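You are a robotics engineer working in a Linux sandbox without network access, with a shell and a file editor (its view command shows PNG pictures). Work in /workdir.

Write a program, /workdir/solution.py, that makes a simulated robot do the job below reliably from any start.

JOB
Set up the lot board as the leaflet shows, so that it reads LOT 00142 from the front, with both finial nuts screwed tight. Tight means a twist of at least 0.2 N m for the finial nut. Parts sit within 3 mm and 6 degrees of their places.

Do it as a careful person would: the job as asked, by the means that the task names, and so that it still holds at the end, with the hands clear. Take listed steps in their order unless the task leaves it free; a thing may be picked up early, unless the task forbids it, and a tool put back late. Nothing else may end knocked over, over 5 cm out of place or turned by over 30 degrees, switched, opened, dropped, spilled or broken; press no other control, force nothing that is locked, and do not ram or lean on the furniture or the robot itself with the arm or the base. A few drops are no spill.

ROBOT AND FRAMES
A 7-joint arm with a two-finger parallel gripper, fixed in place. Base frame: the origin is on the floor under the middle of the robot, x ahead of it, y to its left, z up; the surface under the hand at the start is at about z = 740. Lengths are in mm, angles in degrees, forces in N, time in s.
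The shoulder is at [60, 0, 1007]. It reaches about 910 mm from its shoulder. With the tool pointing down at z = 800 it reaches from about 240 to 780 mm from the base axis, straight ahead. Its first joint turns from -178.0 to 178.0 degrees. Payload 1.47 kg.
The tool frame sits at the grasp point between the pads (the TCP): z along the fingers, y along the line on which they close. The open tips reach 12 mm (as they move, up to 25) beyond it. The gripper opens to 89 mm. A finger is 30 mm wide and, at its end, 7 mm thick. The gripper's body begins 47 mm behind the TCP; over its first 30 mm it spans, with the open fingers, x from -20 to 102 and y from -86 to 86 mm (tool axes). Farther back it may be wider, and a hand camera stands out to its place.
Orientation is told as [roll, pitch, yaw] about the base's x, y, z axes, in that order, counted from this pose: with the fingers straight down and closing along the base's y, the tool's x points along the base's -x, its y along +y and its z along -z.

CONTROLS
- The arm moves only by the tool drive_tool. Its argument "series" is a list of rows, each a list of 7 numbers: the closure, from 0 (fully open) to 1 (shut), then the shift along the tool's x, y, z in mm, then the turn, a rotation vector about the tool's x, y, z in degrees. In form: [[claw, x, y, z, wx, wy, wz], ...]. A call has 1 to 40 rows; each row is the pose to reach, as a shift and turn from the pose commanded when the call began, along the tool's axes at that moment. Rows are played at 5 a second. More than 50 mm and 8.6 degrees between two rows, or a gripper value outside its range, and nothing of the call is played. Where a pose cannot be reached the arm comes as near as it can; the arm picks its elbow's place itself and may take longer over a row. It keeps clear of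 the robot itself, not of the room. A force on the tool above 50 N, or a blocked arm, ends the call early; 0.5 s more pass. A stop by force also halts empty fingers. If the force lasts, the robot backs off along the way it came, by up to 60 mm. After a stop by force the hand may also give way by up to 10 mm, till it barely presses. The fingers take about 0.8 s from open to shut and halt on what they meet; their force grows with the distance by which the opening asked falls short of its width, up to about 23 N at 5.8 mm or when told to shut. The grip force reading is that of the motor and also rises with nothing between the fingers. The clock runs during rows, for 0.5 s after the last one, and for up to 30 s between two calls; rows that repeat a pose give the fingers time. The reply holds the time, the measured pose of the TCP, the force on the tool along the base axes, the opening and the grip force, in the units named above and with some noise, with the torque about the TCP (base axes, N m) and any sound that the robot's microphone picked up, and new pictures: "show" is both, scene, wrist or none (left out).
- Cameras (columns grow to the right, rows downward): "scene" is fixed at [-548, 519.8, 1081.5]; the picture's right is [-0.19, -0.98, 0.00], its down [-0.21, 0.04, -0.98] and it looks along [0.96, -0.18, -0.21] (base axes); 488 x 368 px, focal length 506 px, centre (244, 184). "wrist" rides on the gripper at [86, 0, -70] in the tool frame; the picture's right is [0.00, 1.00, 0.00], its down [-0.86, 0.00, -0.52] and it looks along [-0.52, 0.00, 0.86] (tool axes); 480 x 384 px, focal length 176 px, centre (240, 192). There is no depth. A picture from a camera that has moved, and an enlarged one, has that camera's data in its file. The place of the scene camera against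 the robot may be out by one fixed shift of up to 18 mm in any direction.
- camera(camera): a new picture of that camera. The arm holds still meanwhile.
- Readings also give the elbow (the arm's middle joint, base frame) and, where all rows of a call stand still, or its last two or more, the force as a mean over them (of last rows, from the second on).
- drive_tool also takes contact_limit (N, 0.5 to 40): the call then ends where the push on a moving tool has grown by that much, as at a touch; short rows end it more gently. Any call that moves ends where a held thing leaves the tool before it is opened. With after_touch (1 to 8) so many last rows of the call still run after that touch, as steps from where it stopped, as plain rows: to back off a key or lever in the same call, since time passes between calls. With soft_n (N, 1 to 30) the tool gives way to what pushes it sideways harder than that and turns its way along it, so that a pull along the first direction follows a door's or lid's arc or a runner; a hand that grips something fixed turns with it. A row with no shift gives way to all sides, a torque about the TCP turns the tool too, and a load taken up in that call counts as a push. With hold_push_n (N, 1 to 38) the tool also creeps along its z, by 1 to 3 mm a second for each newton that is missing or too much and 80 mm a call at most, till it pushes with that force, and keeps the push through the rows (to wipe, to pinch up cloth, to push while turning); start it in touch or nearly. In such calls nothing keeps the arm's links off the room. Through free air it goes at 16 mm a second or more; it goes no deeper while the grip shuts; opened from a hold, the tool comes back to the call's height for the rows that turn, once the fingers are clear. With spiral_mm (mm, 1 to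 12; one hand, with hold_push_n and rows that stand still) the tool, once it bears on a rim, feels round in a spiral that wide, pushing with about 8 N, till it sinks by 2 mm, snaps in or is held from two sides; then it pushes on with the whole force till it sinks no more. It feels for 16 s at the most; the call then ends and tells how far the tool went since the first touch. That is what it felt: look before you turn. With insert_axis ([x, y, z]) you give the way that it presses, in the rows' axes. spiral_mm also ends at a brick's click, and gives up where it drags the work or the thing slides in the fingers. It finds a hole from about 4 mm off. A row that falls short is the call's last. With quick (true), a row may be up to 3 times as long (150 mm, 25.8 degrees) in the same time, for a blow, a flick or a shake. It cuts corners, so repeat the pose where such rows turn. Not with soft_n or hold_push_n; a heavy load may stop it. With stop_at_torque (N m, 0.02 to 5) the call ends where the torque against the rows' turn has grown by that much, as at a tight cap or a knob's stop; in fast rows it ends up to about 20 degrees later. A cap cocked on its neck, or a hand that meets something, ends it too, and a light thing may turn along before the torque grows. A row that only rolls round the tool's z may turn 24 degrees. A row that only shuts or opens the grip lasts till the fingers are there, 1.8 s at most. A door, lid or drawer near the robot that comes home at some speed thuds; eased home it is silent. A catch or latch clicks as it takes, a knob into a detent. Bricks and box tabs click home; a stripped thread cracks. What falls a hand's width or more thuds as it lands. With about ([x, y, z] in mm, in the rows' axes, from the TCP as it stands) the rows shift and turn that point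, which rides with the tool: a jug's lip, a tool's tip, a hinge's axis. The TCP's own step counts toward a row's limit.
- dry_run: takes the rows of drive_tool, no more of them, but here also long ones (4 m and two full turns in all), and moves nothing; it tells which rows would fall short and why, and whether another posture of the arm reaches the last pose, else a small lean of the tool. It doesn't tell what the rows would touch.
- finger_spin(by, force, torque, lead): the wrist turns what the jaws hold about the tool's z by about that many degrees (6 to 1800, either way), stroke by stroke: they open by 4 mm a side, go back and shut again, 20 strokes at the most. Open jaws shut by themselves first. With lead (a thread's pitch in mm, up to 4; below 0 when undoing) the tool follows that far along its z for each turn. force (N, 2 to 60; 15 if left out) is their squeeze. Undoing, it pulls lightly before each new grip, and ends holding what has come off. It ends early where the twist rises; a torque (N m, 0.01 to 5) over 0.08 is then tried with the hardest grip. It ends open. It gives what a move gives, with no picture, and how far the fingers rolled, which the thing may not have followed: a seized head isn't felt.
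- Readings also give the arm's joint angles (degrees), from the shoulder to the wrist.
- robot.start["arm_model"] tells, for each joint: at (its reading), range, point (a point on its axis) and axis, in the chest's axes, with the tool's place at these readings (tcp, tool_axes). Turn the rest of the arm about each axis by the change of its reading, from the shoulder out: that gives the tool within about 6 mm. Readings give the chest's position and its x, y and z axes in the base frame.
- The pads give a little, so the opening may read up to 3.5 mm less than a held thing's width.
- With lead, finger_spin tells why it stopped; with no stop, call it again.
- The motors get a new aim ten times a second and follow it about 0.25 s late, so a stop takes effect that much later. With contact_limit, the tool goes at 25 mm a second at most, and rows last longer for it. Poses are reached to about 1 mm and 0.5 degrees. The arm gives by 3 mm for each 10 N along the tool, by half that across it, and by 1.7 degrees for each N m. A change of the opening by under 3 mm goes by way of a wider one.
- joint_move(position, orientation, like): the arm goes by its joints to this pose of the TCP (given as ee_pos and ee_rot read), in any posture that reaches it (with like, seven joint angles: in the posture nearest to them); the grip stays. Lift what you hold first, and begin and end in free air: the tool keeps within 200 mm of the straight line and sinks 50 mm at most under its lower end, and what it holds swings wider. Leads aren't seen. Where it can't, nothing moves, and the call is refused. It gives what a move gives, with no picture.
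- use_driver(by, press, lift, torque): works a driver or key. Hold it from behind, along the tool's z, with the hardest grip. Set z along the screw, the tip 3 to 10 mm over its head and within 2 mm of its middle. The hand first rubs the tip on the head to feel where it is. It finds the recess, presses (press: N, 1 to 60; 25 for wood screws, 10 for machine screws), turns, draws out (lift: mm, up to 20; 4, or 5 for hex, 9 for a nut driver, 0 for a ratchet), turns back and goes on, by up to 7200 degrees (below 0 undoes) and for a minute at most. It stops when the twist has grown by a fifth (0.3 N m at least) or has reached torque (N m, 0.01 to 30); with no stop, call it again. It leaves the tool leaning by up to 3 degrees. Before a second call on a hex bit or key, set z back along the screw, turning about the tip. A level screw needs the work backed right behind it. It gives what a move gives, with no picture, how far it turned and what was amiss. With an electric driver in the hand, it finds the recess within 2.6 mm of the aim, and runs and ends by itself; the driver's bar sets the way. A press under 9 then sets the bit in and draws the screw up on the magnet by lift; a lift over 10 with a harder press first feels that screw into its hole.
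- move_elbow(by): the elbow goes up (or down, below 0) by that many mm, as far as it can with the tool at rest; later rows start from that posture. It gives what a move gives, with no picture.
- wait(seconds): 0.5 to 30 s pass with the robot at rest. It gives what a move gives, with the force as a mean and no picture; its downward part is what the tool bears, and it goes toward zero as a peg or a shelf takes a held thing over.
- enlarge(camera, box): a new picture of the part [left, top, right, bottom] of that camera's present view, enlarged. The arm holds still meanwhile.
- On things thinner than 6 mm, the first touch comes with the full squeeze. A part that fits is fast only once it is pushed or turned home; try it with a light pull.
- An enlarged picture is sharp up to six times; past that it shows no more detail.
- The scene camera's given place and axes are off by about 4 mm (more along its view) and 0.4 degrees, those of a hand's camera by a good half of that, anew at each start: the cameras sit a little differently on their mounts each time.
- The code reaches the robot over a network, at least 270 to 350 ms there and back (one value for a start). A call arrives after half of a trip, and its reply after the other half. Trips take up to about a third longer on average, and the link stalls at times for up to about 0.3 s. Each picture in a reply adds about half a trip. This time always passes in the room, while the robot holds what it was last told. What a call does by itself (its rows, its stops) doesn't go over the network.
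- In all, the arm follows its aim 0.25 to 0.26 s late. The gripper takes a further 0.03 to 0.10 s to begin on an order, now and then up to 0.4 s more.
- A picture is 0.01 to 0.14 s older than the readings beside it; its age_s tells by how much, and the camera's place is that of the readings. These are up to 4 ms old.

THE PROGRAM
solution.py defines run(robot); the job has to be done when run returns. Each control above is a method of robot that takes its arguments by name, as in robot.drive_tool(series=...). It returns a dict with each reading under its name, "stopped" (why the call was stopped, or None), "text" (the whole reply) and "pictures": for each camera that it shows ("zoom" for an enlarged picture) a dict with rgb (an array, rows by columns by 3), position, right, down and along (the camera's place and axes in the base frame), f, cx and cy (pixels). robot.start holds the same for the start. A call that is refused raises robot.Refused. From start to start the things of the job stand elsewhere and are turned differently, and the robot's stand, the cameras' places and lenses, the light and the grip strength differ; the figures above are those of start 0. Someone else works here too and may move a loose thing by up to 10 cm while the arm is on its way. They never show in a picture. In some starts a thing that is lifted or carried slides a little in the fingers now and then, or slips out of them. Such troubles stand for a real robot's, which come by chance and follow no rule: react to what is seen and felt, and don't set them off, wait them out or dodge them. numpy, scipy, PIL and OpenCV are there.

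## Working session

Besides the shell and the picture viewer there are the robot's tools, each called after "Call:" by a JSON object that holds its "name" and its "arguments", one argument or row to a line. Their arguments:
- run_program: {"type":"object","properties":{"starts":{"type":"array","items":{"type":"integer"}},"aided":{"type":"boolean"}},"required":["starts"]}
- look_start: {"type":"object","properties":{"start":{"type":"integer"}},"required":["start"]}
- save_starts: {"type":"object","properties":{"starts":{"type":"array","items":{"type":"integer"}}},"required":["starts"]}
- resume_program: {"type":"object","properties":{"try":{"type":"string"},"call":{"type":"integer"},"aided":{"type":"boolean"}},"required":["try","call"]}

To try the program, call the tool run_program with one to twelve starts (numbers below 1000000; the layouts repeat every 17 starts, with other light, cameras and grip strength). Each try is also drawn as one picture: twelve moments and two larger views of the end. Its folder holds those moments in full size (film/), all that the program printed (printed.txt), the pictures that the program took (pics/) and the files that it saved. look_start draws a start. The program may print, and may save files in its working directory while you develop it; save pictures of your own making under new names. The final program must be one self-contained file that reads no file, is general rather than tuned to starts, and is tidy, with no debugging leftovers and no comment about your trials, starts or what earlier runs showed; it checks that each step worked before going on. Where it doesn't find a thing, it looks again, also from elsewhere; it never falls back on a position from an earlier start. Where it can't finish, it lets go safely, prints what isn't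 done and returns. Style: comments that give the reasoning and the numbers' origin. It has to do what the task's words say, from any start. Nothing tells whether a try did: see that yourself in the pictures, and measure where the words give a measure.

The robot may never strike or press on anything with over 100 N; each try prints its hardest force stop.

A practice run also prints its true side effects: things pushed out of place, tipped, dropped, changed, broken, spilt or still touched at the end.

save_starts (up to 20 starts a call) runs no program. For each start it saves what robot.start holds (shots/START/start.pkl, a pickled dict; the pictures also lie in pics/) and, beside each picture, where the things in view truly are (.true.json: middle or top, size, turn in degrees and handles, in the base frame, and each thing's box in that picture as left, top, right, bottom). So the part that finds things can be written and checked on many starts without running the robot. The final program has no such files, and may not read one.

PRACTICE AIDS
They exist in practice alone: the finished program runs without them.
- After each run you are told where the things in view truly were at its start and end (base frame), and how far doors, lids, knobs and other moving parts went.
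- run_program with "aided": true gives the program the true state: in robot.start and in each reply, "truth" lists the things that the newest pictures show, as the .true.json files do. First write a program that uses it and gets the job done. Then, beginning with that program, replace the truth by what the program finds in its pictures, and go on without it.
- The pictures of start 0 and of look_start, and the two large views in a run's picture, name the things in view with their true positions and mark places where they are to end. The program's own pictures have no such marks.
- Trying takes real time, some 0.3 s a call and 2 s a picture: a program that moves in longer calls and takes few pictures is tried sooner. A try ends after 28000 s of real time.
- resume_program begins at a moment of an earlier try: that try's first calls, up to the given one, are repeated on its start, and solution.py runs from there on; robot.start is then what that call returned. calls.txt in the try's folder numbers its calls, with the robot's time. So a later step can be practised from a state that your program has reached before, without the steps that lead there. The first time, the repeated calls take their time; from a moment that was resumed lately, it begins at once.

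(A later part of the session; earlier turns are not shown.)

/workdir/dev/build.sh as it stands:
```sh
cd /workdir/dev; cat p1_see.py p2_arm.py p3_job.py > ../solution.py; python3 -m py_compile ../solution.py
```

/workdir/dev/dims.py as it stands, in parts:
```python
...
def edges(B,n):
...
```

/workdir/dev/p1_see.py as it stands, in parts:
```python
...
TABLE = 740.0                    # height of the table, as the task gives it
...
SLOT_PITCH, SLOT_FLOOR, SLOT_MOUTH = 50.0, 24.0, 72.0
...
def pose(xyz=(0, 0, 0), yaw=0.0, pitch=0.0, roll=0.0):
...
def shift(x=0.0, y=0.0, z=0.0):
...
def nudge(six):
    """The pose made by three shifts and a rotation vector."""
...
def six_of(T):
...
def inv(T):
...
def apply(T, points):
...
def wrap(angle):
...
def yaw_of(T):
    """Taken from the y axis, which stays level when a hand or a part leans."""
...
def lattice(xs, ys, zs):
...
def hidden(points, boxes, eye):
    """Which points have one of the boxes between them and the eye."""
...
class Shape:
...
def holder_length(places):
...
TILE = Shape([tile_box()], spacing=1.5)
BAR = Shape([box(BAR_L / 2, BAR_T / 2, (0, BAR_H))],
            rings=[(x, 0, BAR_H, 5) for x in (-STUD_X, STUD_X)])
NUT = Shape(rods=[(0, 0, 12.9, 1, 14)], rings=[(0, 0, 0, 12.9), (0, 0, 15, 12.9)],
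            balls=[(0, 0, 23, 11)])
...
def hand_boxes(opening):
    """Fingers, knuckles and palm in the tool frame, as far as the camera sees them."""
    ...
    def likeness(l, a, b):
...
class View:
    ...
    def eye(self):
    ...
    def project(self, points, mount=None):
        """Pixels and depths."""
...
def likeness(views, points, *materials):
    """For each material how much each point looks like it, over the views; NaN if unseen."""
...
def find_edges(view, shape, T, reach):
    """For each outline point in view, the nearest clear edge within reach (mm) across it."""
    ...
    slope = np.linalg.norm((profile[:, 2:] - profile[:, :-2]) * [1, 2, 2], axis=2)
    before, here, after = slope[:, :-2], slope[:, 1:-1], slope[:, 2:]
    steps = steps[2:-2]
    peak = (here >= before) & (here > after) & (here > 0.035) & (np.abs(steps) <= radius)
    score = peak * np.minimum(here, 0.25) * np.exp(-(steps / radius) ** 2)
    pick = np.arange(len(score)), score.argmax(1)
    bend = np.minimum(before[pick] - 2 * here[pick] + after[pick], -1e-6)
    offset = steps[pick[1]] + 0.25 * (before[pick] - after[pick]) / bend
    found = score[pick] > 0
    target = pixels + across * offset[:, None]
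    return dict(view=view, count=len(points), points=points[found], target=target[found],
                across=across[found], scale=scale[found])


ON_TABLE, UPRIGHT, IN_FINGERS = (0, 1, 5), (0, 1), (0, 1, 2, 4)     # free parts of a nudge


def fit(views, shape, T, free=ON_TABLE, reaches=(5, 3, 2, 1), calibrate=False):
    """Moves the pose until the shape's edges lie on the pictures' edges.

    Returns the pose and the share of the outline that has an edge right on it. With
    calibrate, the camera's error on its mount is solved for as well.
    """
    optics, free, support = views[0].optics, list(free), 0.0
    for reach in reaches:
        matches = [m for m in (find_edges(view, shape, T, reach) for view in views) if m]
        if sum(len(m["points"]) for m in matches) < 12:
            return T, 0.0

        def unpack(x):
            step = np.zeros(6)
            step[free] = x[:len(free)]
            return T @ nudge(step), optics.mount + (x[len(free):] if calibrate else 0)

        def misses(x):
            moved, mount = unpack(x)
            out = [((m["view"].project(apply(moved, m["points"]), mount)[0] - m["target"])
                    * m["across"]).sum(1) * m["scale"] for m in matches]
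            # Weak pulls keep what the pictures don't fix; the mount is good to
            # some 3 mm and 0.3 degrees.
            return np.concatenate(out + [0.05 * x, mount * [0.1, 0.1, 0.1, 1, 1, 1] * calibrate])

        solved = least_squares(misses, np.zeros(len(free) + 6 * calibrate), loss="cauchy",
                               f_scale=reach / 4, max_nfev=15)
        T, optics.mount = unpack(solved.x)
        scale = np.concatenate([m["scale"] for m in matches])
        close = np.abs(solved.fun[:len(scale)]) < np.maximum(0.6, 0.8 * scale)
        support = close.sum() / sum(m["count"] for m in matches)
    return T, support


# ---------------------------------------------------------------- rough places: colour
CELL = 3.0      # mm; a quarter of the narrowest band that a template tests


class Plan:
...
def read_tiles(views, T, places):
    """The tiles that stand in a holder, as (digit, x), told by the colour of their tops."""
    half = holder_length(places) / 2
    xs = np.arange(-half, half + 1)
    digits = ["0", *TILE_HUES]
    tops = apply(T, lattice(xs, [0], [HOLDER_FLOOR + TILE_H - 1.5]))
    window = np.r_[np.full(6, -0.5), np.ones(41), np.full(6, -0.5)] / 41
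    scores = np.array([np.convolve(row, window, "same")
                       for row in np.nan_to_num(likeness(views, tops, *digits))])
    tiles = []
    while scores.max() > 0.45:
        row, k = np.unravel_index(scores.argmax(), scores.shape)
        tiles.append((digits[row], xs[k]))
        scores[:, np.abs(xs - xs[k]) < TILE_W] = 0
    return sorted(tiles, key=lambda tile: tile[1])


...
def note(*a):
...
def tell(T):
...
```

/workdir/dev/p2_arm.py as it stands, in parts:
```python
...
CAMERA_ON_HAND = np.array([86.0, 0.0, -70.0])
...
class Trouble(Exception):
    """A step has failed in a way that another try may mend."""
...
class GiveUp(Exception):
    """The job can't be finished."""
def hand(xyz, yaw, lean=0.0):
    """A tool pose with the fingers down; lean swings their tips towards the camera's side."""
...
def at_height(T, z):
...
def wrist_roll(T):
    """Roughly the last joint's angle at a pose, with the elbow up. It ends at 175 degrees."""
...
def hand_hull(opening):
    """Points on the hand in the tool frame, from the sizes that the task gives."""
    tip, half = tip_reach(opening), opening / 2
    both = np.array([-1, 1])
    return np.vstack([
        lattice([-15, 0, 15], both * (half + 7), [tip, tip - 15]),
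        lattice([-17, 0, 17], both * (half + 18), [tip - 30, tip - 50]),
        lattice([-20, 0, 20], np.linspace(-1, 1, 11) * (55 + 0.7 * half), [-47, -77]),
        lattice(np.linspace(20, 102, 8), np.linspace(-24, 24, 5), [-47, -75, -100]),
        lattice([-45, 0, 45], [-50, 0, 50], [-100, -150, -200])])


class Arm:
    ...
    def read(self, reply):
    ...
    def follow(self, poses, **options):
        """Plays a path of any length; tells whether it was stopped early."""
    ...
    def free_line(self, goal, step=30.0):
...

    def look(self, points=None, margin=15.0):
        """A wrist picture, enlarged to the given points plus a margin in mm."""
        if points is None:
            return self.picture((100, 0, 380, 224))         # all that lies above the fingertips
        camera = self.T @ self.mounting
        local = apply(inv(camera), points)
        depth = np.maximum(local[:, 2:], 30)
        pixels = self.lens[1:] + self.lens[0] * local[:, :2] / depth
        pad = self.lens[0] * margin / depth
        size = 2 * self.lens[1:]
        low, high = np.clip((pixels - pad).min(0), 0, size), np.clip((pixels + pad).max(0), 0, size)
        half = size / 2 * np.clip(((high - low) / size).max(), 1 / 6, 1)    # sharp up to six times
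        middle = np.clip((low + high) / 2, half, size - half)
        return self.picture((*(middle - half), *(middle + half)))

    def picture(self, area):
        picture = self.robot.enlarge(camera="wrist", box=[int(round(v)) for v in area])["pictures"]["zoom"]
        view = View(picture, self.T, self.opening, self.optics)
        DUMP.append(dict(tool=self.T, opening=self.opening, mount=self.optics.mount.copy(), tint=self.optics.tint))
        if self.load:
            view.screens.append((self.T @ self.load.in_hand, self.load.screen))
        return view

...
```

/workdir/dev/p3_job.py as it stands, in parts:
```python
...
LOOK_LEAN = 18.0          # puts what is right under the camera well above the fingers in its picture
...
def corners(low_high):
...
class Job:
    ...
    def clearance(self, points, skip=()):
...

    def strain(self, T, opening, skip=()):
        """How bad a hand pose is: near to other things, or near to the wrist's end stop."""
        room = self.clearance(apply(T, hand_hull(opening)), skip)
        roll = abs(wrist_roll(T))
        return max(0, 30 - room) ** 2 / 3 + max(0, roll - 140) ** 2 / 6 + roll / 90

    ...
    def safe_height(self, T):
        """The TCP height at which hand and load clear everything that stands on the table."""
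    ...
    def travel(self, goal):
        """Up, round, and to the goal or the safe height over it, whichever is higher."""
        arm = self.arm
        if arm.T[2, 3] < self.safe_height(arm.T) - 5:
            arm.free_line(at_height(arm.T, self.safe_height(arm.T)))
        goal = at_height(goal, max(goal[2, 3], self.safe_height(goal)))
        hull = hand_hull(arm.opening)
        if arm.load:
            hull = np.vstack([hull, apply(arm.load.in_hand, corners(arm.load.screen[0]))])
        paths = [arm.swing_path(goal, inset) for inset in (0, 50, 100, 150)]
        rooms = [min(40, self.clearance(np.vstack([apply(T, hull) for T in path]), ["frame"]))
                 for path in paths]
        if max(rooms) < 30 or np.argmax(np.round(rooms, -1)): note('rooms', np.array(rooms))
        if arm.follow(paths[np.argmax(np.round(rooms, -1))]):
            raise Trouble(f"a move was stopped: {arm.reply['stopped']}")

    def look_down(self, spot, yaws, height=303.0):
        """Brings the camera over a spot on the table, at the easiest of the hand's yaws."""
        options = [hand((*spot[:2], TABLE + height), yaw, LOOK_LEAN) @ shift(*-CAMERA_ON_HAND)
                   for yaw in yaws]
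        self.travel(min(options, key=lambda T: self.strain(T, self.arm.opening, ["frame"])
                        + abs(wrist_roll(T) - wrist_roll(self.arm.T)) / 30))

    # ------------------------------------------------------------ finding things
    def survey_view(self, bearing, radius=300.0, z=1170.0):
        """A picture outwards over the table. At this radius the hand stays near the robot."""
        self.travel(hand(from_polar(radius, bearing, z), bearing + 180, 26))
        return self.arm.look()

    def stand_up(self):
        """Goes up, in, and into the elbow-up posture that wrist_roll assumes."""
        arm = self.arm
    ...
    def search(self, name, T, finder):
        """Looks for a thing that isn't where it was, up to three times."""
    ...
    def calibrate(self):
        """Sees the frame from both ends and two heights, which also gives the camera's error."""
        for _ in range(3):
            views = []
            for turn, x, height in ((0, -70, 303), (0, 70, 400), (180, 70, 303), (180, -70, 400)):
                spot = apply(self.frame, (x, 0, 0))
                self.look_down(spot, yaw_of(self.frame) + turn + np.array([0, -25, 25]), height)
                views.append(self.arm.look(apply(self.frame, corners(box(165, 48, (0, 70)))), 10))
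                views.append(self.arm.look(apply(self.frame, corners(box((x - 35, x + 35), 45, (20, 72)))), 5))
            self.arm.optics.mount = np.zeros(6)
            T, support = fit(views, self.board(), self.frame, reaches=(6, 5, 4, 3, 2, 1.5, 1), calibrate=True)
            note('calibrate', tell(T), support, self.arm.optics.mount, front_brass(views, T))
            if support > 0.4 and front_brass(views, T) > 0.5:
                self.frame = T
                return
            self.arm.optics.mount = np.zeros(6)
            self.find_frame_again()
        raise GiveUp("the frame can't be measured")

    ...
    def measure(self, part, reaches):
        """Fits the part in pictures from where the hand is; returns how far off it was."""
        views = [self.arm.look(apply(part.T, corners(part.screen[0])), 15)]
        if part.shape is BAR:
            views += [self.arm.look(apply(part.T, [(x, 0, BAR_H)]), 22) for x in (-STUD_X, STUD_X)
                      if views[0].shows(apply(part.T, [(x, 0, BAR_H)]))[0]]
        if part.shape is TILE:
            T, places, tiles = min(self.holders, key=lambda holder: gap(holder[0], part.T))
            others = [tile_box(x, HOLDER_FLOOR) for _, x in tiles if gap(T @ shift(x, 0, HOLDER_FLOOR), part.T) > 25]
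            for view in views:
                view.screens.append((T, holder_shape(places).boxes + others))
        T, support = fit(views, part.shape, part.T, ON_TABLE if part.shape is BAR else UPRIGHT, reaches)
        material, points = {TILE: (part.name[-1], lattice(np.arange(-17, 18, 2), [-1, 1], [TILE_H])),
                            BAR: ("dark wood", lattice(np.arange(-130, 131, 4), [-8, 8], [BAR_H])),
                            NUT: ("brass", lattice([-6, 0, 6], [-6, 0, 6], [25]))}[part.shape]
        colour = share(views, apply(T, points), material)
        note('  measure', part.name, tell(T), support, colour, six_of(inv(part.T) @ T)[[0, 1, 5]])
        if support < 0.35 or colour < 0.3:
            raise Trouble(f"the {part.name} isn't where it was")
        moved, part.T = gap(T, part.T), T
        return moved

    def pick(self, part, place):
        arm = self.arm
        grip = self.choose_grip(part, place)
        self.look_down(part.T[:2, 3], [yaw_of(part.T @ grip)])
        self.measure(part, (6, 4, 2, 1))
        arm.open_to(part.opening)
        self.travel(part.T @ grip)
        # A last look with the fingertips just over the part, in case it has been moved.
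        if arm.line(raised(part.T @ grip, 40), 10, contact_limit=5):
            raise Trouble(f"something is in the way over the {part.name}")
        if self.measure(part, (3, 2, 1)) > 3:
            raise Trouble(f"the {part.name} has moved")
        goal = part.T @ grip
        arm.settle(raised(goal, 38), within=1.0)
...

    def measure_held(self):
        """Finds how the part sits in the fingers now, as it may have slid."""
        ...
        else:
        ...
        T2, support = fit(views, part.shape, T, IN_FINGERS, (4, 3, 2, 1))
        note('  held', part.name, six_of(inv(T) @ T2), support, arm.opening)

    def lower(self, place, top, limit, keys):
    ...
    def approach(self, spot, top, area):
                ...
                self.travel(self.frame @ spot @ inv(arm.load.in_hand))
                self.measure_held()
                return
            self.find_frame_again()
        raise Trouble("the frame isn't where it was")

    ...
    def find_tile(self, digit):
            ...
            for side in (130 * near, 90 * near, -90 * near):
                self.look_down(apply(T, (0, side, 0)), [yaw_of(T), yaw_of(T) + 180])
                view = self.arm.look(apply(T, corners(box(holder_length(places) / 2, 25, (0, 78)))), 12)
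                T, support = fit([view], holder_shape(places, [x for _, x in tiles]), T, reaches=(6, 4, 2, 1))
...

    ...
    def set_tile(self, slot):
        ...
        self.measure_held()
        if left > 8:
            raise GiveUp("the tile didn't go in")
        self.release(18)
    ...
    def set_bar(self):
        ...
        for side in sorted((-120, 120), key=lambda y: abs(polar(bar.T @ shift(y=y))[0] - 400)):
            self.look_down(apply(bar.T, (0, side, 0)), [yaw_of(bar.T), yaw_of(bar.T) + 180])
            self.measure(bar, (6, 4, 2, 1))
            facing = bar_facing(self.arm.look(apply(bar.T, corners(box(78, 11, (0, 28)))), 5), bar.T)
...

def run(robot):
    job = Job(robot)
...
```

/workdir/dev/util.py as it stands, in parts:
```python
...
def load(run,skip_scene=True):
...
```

View /workdir/tmp/a.png

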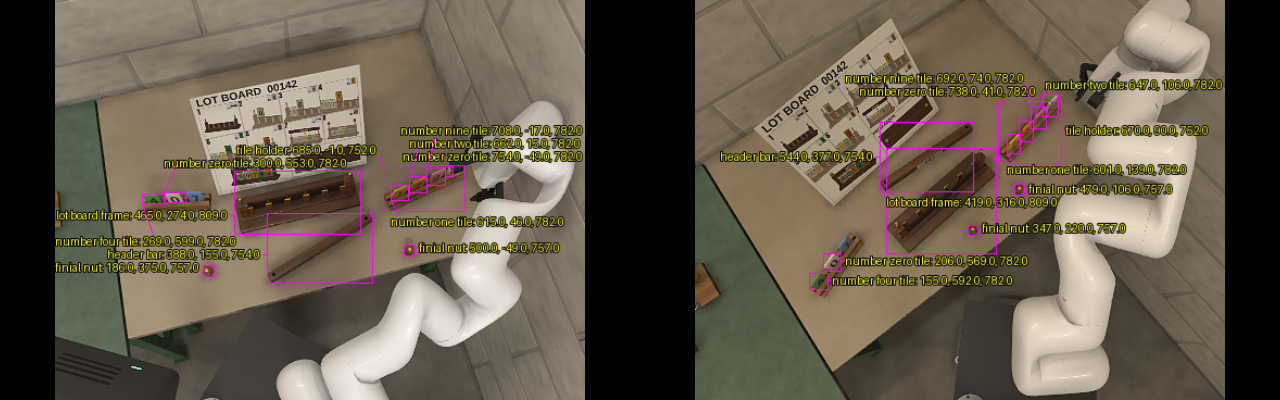

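```bash
cd /workdir
python3 - <<'E'
s=open('dev/p1_see.py').read()
old=s[s.index("    found = score[pick] > 0\n"):s.index("ON_TABLE, UPRIGHT, IN_FINGERS")]
s=s.replace(old,'''    return dict(view=view, points=points, found=score[pick] > 0, across=across, scale=scale,
                target=pixels + across * offset[:, None])


''')
old=s[s.index("def fit(views"):s.index("# ---------------------------------------------------------------- rough places")]
s=s.replace(old,'''def fit(views, shape, T, free=ON_TABLE, reaches=(5, 3, 2, 1), calibrate=False):
    """Moves the pose until the shape's edges lie on the pictures' edges.

    Returns the pose and its support: the share of the outline that has an edge right on
    it, counted for the free shift that is worst off, since a long thing fits its own long
    edges anywhere. With calibrate, the camera's error on its mount is solved for as well.
    """
    optics, free = views[0].optics, list(free)
    for reach in reaches:
        matches = [m for m in (find_edges(view, shape, T, reach) for view in views) if m]
        if sum(m["found"].sum() for m in matches) < 8:
            return T, 0.0
        found = np.concatenate([m["found"] for m in matches])

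        def unpack(x):
            step = np.zeros(6)
            step[free] = x[:len(free)]
            return T @ nudge(step), optics.mount + (x[len(free):] if calibrate else 0)

        def misses(moved, mount=None):
            return np.concatenate([((m["view"].project(apply(moved, m["points"]), mount)[0] - m["target"])
                                    * m["across"]).sum(1) * m["scale"] for m in matches])

        def costs(x):
            # Weak pulls keep what the pictures don't fix; the mount is good to
            # some 3 mm and 0.3 degrees.
            moved, mount = unpack(x)
            return np.r_[misses(moved, mount)[found], 0.05 * x, mount * [0.1, 0.1, 0.1, 1, 1, 1] * calibrate]

        T, optics.mount = unpack(least_squares(costs, np.zeros(len(free) + 6 * calibrate), loss="cauchy",
                                               f_scale=reach / 4, max_nfev=15).x)
    left = misses(T)
    close = found & (np.abs(left) < np.maximum(0.6, 0.8 * np.concatenate([m["scale"] for m in matches])))
    weights = [(misses(T @ shift(*np.eye(3)[k])) - left) ** 2 + 1e-9 for k in free if k < 3]
    return T, min(np.average(close, weights=w) for w in weights)


''')
old=s[s.index("    window = np.r_[np.full(6, -0.5)"):s.index("    tiles = []\n    while scores.max()")]
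s=s.replace(old,'''    values = likeness(views, tops, *digits)
    inside, beside = np.ones(41), np.r_[np.ones(6), np.zeros(41), np.ones(6)]
    seen = np.maximum(np.convolve(np.isfinite(values[0]), inside, "same"), 25)   # part may be hidden
    scores = np.array([np.convolve(row, inside, "same") / seen - np.convolve(row, beside, "same") / 60
                       for row in np.nan_to_num(values)])
''')
s=s.replace('''    xs = np.arange(-half, half + 1)
    digits''','''    xs = np.arange(-half - 10, half + 11)
    digits''')
open('dev/p1_see.py','w').write(s)

s=open('dev/p2_arm.py').read()
s=s.replace("lattice([-45, 0, 45], [-50, 0, 50], [-100, -150, -200])])","lattice([-45, 0, 45], [-45, 0, 45], [-100, -160, -220, -285])])")
s=s.replace('''    def look(self, points=None, margin=15.0):''','''    def pixels(self, T, points):
        """Where points would fall in the whole wrist picture from a tool pose, and their depth."""
        local = apply(inv(T @ self.mounting), points)
        depth = np.maximum(local[:, 2:], 30)
        return self.lens[1:] + self.lens[0] * local[:, :2] / depth, depth

    def would_show(self, T, points):
        """The share of the points that the camera would see from a tool pose."""
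        inside = (np.abs(self.pixels(T, points)[0] / self.lens[1:] - 1) < 0.92).all(1)
        return np.mean(inside & ~hidden(apply(inv(T), points), hand_boxes(self.opening), CAMERA_ON_HAND))

    def look(self, points=None, margin=15.0):''')
s=s.replace('''        camera = self.T @ self.mounting
        local = apply(inv(camera), points)
        depth = np.maximum(local[:, 2:], 30)
        pixels = self.lens[1:] + self.lens[0] * local[:, :2] / depth
''','''        pixels, depth = self.pixels(self.T, points)
''')
s=s.replace('''        picture = self.robot.enlarge(camera="wrist", box=[int(round(v)) for v in area])["pictures"]["zoom"]
''','''        reply = self.robot.enlarge(camera="wrist", box=[int(round(v)) for v in area])
        picture = reply["pictures"]["zoom"]
        self.truth = reply.get('truth')
''')
s=s.replace("tint=self.optics.tint))","tint=self.optics.tint, truth=self.truth, in_hand=self.load.in_hand if self.load else None, load=self.load.name if self.load else None))")
open('dev/p2_arm.py','w').write(s)

s=open('dev/p3_job.py').read()
s=s.replace('''    def strain(self, T, opening, skip=()):
        """How bad a hand pose is: near to other things, or near to the wrist's end stop."""
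        room = self.clearance(apply(T, hand_hull(opening)), skip)
        roll = abs(wrist_roll(T))
        return max(0, 30 - room) ** 2 / 3 +''','''    def strain(self, T, opening, skip=(), wanted=30):
        """How bad a hand pose is: near to other things, or near to the wrist's end stop."""
        room = self.clearance(apply(T, hand_hull(opening)), skip)
        roll = abs(wrist_roll(T))
        return max(0, wanted - room) ** 2 / 3 +''')
s=s.replace('''        if arm.follow(paths[np.argmax(np.round(rooms, -1))]):''','''        if max(rooms) < 8:
            raise Trouble("there is no clear way for the hand")
        if arm.follow(paths[np.argmax(np.round(rooms, -1))]):''')
old=s[s.index("    def look_down("):s.index("    # ------------------------------------------------------------ finding things")]
s=s.replace(old,'''    def look_down(self, spots, points, yaws=range(0, 360, 15), height=303.0):
        """Brings the camera over one of the spots, in the easiest pose that shows the points."""
        arm = self.arm
        options = [hand((*spot[:2], TABLE + height), yaw, LOOK_LEAN) @ shift(*-CAMERA_ON_HAND)
                   for spot in spots for yaw in yaws]
        self.travel(min(options, key=lambda T: self.strain(T, arm.opening, ["frame"], 55)
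                        + 40 * (1 - arm.would_show(T, points))
                        + abs(wrist_roll(T) - wrist_roll(arm.T)) / 30))

''')
s=s.replace('''                spot = apply(self.frame, (x, 0, 0))
                self.look_down(spot, yaw_of(self.frame) + turn + np.array([0, -25, 25]), height)
''','''                spot = apply(self.frame, [(x, 0, 0)])
                self.look_down(spot, spot, yaw_of(self.frame) + turn + np.array([0, -25, 25]), height)
''')
s=s.replace('''        self.look_down(part.T[:2, 3], [yaw_of(part.T @ grip)])
''','''        self.look_down([part.T[:2, 3]], apply(part.T, corners(part.screen[0])))
''')
s=s.replace('''                self.look_down(apply(T, (0, side, 0)), [yaw_of(T), yaw_of(T) + 180])
''','''                self.look_down(apply(T, lattice([-40, 0, 40], [side], [0])),
                               apply(T, lattice(np.linspace(-0.5, 0.5, 9) * holder_length(places), [0], [0, 78])))
''')
s=s.replace('''            self.look_down(apply(bar.T, (0, side, 0)), [yaw_of(bar.T), yaw_of(bar.T) + 180])
''','''            self.look_down(apply(bar.T, [(0, side, 0)]), apply(bar.T, lattice(np.arange(-160, 161, 40), [0], [14])))
''')
s=s.replace('''        note('  held', part.name, six_of(inv(T) @ T2), support, arm.opening)
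''','''        note('  held', part.name, six_of(inv(T) @ T2), support, arm.opening, 'true', true_off(arm, T, part))
''')
s=s.replace('''        note('  measure', part.name, tell(T), support, colour, six_of(inv(part.T) @ T)[[0, 1, 5]])
''','''        note('  measure', part.name, tell(T), support, colour, six_of(inv(part.T) @ T)[[0, 1, 5]], 'true', true_off(self.arm, T, part))
''')
s=s.replace('''        self.measure_held()
        if left > 8:
            raise GiveUp("the tile didn't go in")''','''        if left > 8:
            raise GiveUp("the tile didn't go in")''')
s=s.replace('''        self.measure_held()
        depth = SLOT_MOUTH''','''        self.arm.free_line(at_height(self.arm.T, self.safe_height(self.arm.T)))
        self.measure_held()
        depth = SLOT_MOUTH''')
s=s.replace('''def run(robot):''','''def true_off(arm, T, part):
    if not arm.truth:
        return None
    h = {TILE: 36, BAR: 14, NUT: 17}[part.shape]
    t = min((t for t in arm.truth if part.name.split()[0] in t['name'] and 'holder' not in t['name']), key=lambda t: np.linalg.norm(apply(inv(T), t['centre']) - [0, 0, h]), default=None)
    return None if t is None else np.r_[apply(inv(T), t['centre']) - [0, 0, h], wrap(t['yaw'] - yaw_of(T))]


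def run(robot):''')
open('dev/p3_job.py','w').write(s)
E
sh dev/build.sh; cat dev/t1.py; cd dev; python3 t1.py 2>&1 | tail -50; head -c 900 ../shots/0/pics/000_wrist.true.json
```

```text
from util import *
import p1_see as S, time, sys
def err(T,o,sym=360):
    return np.round([*(T[:2,3]-o[0][:2]),(S.yaw_of(T)-o[1]+sym/2)%sym-sym/2],1).tolist()
for s,run in SURV:
    t0=time.time();T=truth(s);V=views_of(S,load(run)[1:])
    V[0].optics.tint=S.table_tint(np.vstack([v.colour[::4,::4].reshape(-1,3) for v in V]))
    az=np.radians(-18 if s%17 in(6,8) else 45)
    plan=S.Plan(V,(400*np.cos(az),400*np.sin(az)),560)
    F=S.find_frame(plan,S.frame_shape())
    print(s,V[0].optics.tint.round(2),'F',F is not None and (err(F,T['frame'][0]),round(S.front_brass(V,F),2),round(S.front_brass(V,F@S.ABOUT_TURN),2)),end=' ')
    plan.take(F,165,48)
    Lf=S.find_leaflet(plan)
    print('L',Lf is not None and ('leaflet' in T and err(Lf@S.shift(y=96),T['leaflet'][0]) or 'ok'),end=' ')
    if Lf is not None: plan.take(Lf,215,(5,400))
    B=S.find_bar(plan); print('B',B is not None and err(B,T['header'][0],180),end=' ')
    N=S.find_nuts(plan); print('N',[round(min(np.linalg.norm(n[:2,3]-o[0][:2]) for o in T['nut']),1).item() for n in N],end=' ')
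    for H,pl,tiles in S.find_holders(plan):
        print(pl,[(d,int(x)) for d,x in tiles],err(H,T['four' if pl==3 else 'two'][0],180)[2],end=' ')
    print(round(time.time()-t0,1))
0 [5.03 0.16 0.26] F ([-0.3, 0.9, -0.4], np.float64(0.92), np.float64(0.0)) L [2.1, -0.8, 1.0] B [0.1, -0.2, 0.1] N [1.8, 2.2] 4 [('0', -85), ('9', -28), ('2', 28), ('1', 84)] -0.3 3 [('7', -94), ('7', -54), ('0', 2), ('4', 58)] 0.3 15.3
1 [4.9  0.12 0.23] F ([-4.0, -3.0, -0.1], np.float64(0.62), np.float64(0.0)) L [-6.3, 0.7, 0.0] B [-3.4, -1.8, 0.5] N [4.2, 4.7] 4 [('0', -84), ('9', -28), ('2', 27), ('1', 83)] -0.3 3 [('7', -56), ('0', 0), ('4', 56)] 0.1 13.9
2 [4.87 0.13 0.19] F ([-2.5, -1.6, -0.1], np.float64(0.77), np.float64(0.0)) L ok B [3.7, -5.9, 0.4] N [2.4, 3.8] 4 [('0', -83), ('9', -28), ('2', 28), ('1', 83)] 0.3 3 [('7', -56), ('0', 0), ('4', 55)] -0.2 15.1
20 [4.97 0.12 0.23] F ([-0.2, 2.2, 0.1], np.float64(0.69), np.float64(0.0)) L ok B [-1.2, 2.0, 0.1] N [1.8, 2.2] 4 [('0', -86), ('9', -29), ('2', 28), ('1', 83)] 0.7 3 [('7', -56), ('0', 1), ('4', 56)] -0.4 15.0
21 [5.17 0.15 0.19] F ([-1.9, -0.3, 0.6], np.float64(0.72), np.float64(0.0)) L [-0.3, -1.3, 1.0] B [-1.2, -0.6, -0.0] N [4.2, 1.6] 4 [('0', -119), ('0', -79), ('9', -23), ('2', 25), ('1', 82), ('1', 122)] -0.3 3 [('7', -56), ('0', 1), ('4', 57)] -0.2 14.3
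22 [5.01 0.16 0.26] F ([0.3, 0.9, -0.0], np.float64(0.46), np.float64(0.01)) L ok B [-0.3, 1.1, -0.3] N [3.8, 3.8] 4 [('0', -84), ('9', -28), ('2', 28), ('1', 84)] -0.6 3 [('7', -56), ('0', 0), ('4', 56)] -0.1 14.1
23 [4.89 0.07 0.18] F ([-2.4, 0.6, -0.3], np.float64(0.61), np.float64(0.04)) L [-3.6, -0.6, 0.0] B [-1.3, 0.3, 0.4] N [4.3, 2.6] 4 [('0', -84), ('9', -28), ('2', 29), ('1', 83)] -0.1 3 [('7', -57), ('0', 0), ('4', 56)] -0.6 14.3
24 [4.99 0.15 0.26] F ([-1.8, -0.6, -0.2], np.float64(0.44), np.float64(0.01)) L ok B [-1.8, -0.6, 0.2] N [0.9, 2.2] 4 [('0', -83), ('9', -27), ('2', 26), ('1', 83)] 0.5 3 [('7', -56), ('0', 1), ('4', 55)] 0.0 14.2
25 [5.11 0.09 0.16] F ([1.5, 1.0, -0.1], np.float64(0.93), np.float64(0.0)) L [3.7, -0.9, 1.0] B [2.0, 1.6, 0.5] N [2.8, 1.5] 4 [('0', -78), ('9', -30), ('2', 29), ('1', 82), ('1', 122)] 0.0 3 [('7', -56), ('0', 1), ('4', 56)] -0.0 15.1
26 [4.81 0.12 0.26] F ([3.2, -0.9, 0.1], np.float64(0.95), np.float64(0.0)) L ok B [3.0, -1.8, 0.2] N [2.8, 3.7] 4 [('0', -84), ('9', -28), ('2', 29), ('1', 84)] 0.0 3 [('7', -56), ('0', 1), ('4', 56)] -0.5 15.2
27 [4.91 0.14 0.25] F ([-1.9, -2.8, -0.2], np.float64(0.67), np.float64(0.04)) L ok B [-1.2, -4.2, 0.4] N [9.3, 4.5] 4 [('0', -83), ('9', -28), ('2', 28), ('1', 84)] -0.1 3 [('7', -58), ('0', 0), ('4', 56)] 0.0 15.0
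28 [4.99 0.1  0.23] F ([-0.0, 4.3, -0.2], np.float64(0.82), np.float64(0.0)) L ok B [-1.8, 2.5, -0.3] N [3.7, 4.4] 4 [('0', -83), ('9', -27), ('2', 29), ('1', 85)] 0.0 3 [('7', -58), ('0', 1), ('4', 58)] 0.0 15.4
30 [4.94 0.13 0.19] F ([1.4, -0.6, 0.4], np.float64(0.41), np.float64(0.0)) L [1.7, 0.7, 1.0] B [1.6, -1.0, 0.3] N [2.8, 5.0] 4 [('0', -84), ('9', -28), ('2', 28), ('1', 85)] 0.6 14.6
32 [5.01 0.1  0.21] F ([2.8, -2.8, 0.1], np.float64(0.96), np.float64(0.0)) L ok B [4.1, -3.2, 0.1] N [2.8, 5.0] 4 [('0', -122), ('0', -82), ('9', -29), ('2', 25), ('1', 82), ('1', 122)] -0.4 3 [('7', -56), ('0', 0), ('4', 56)] -0.0 16.1
33 [5.02 0.13 0.27] F ([1.0, 0.4, 0.1], np.float64(0.64), np.float64(0.0)) L ok B [0.1, 0.5, -0.2] N [0.9, 1.4] 4 [('0', -86), ('9', -29), ('2', 28), ('1', 84)] 0.2 3 [('7', -56), ('0', 1)] -0.9 14.4
{"time_s": 0.0, "things": [{"name": "lot board frame", "centre": [366.0, 342.0, 809.0], "size": [330.0, 96.0, 139.0], "yaw": -50.0, "tilt": 0, "foot_top_z": [740.0, 879.0], "box": [357, 40, 480, 168]}, {"name": "number zero tile", "centre": [120.0, 545.0, 782.0], "size": [40.0, 6.0, 72.0], "yaw": -60.0, "tilt": 0, "foot_top_z": [746.0, 818.0]}, {"name": "number zero tile", "centre": [678.0, 37.0, 782.0], "size": [40.0, 6.0, 72.0], "yaw": -39.0, "tilt": 0, "foot_top_z": [746.0, 818.0], "box": [257, 227, 274, 258]}, {"name": "number one tile", "centre": [547.0, 143.0, 782.0], "size": [40.0, 6.0, 72.0], "yaw": -39.0, "tilt": 0, "foot_top_z": [746.0, 818.0], "box": [313, 178, 346, 209]}, {"name": "number four tile", "centre": [92.0, 593.0, 782.0], "size": [40.0, 6.0, 72.0], "yaw": -60.0, "tilt": 0, "foot_top_z": [746.0, 818.0]}, {"name": "number two tile", "centre": [591.0, 108.0, 782.0], "s
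```

```bash
cd /workdir && python3 - <<'E'
s=open('dev/p1_see.py').read()
s=s.replace('''                       for row in np.nan_to_num(values)])
''','''                       for row in np.nan_to_num(values)]) * (np.abs(xs) < half - 20)
''')
open('dev/p1_see.py','w').write(s)
E
sh dev/build.sh; cat > dev/rep.py <<'E'
import sys,glob,re
run=sys.argv[1]; pat=sys.argv[2] if len(sys.argv)>2 else '.'
for d in sorted(glob.glob(f'/workdir/runs/{run}*')):
    print('==',d.split('/')[-1])
    for l in open(d+'/printed.txt'):
        if re.search(pat,l): print(l.rstrip()[:230])
E
```

```text
(no output)
```

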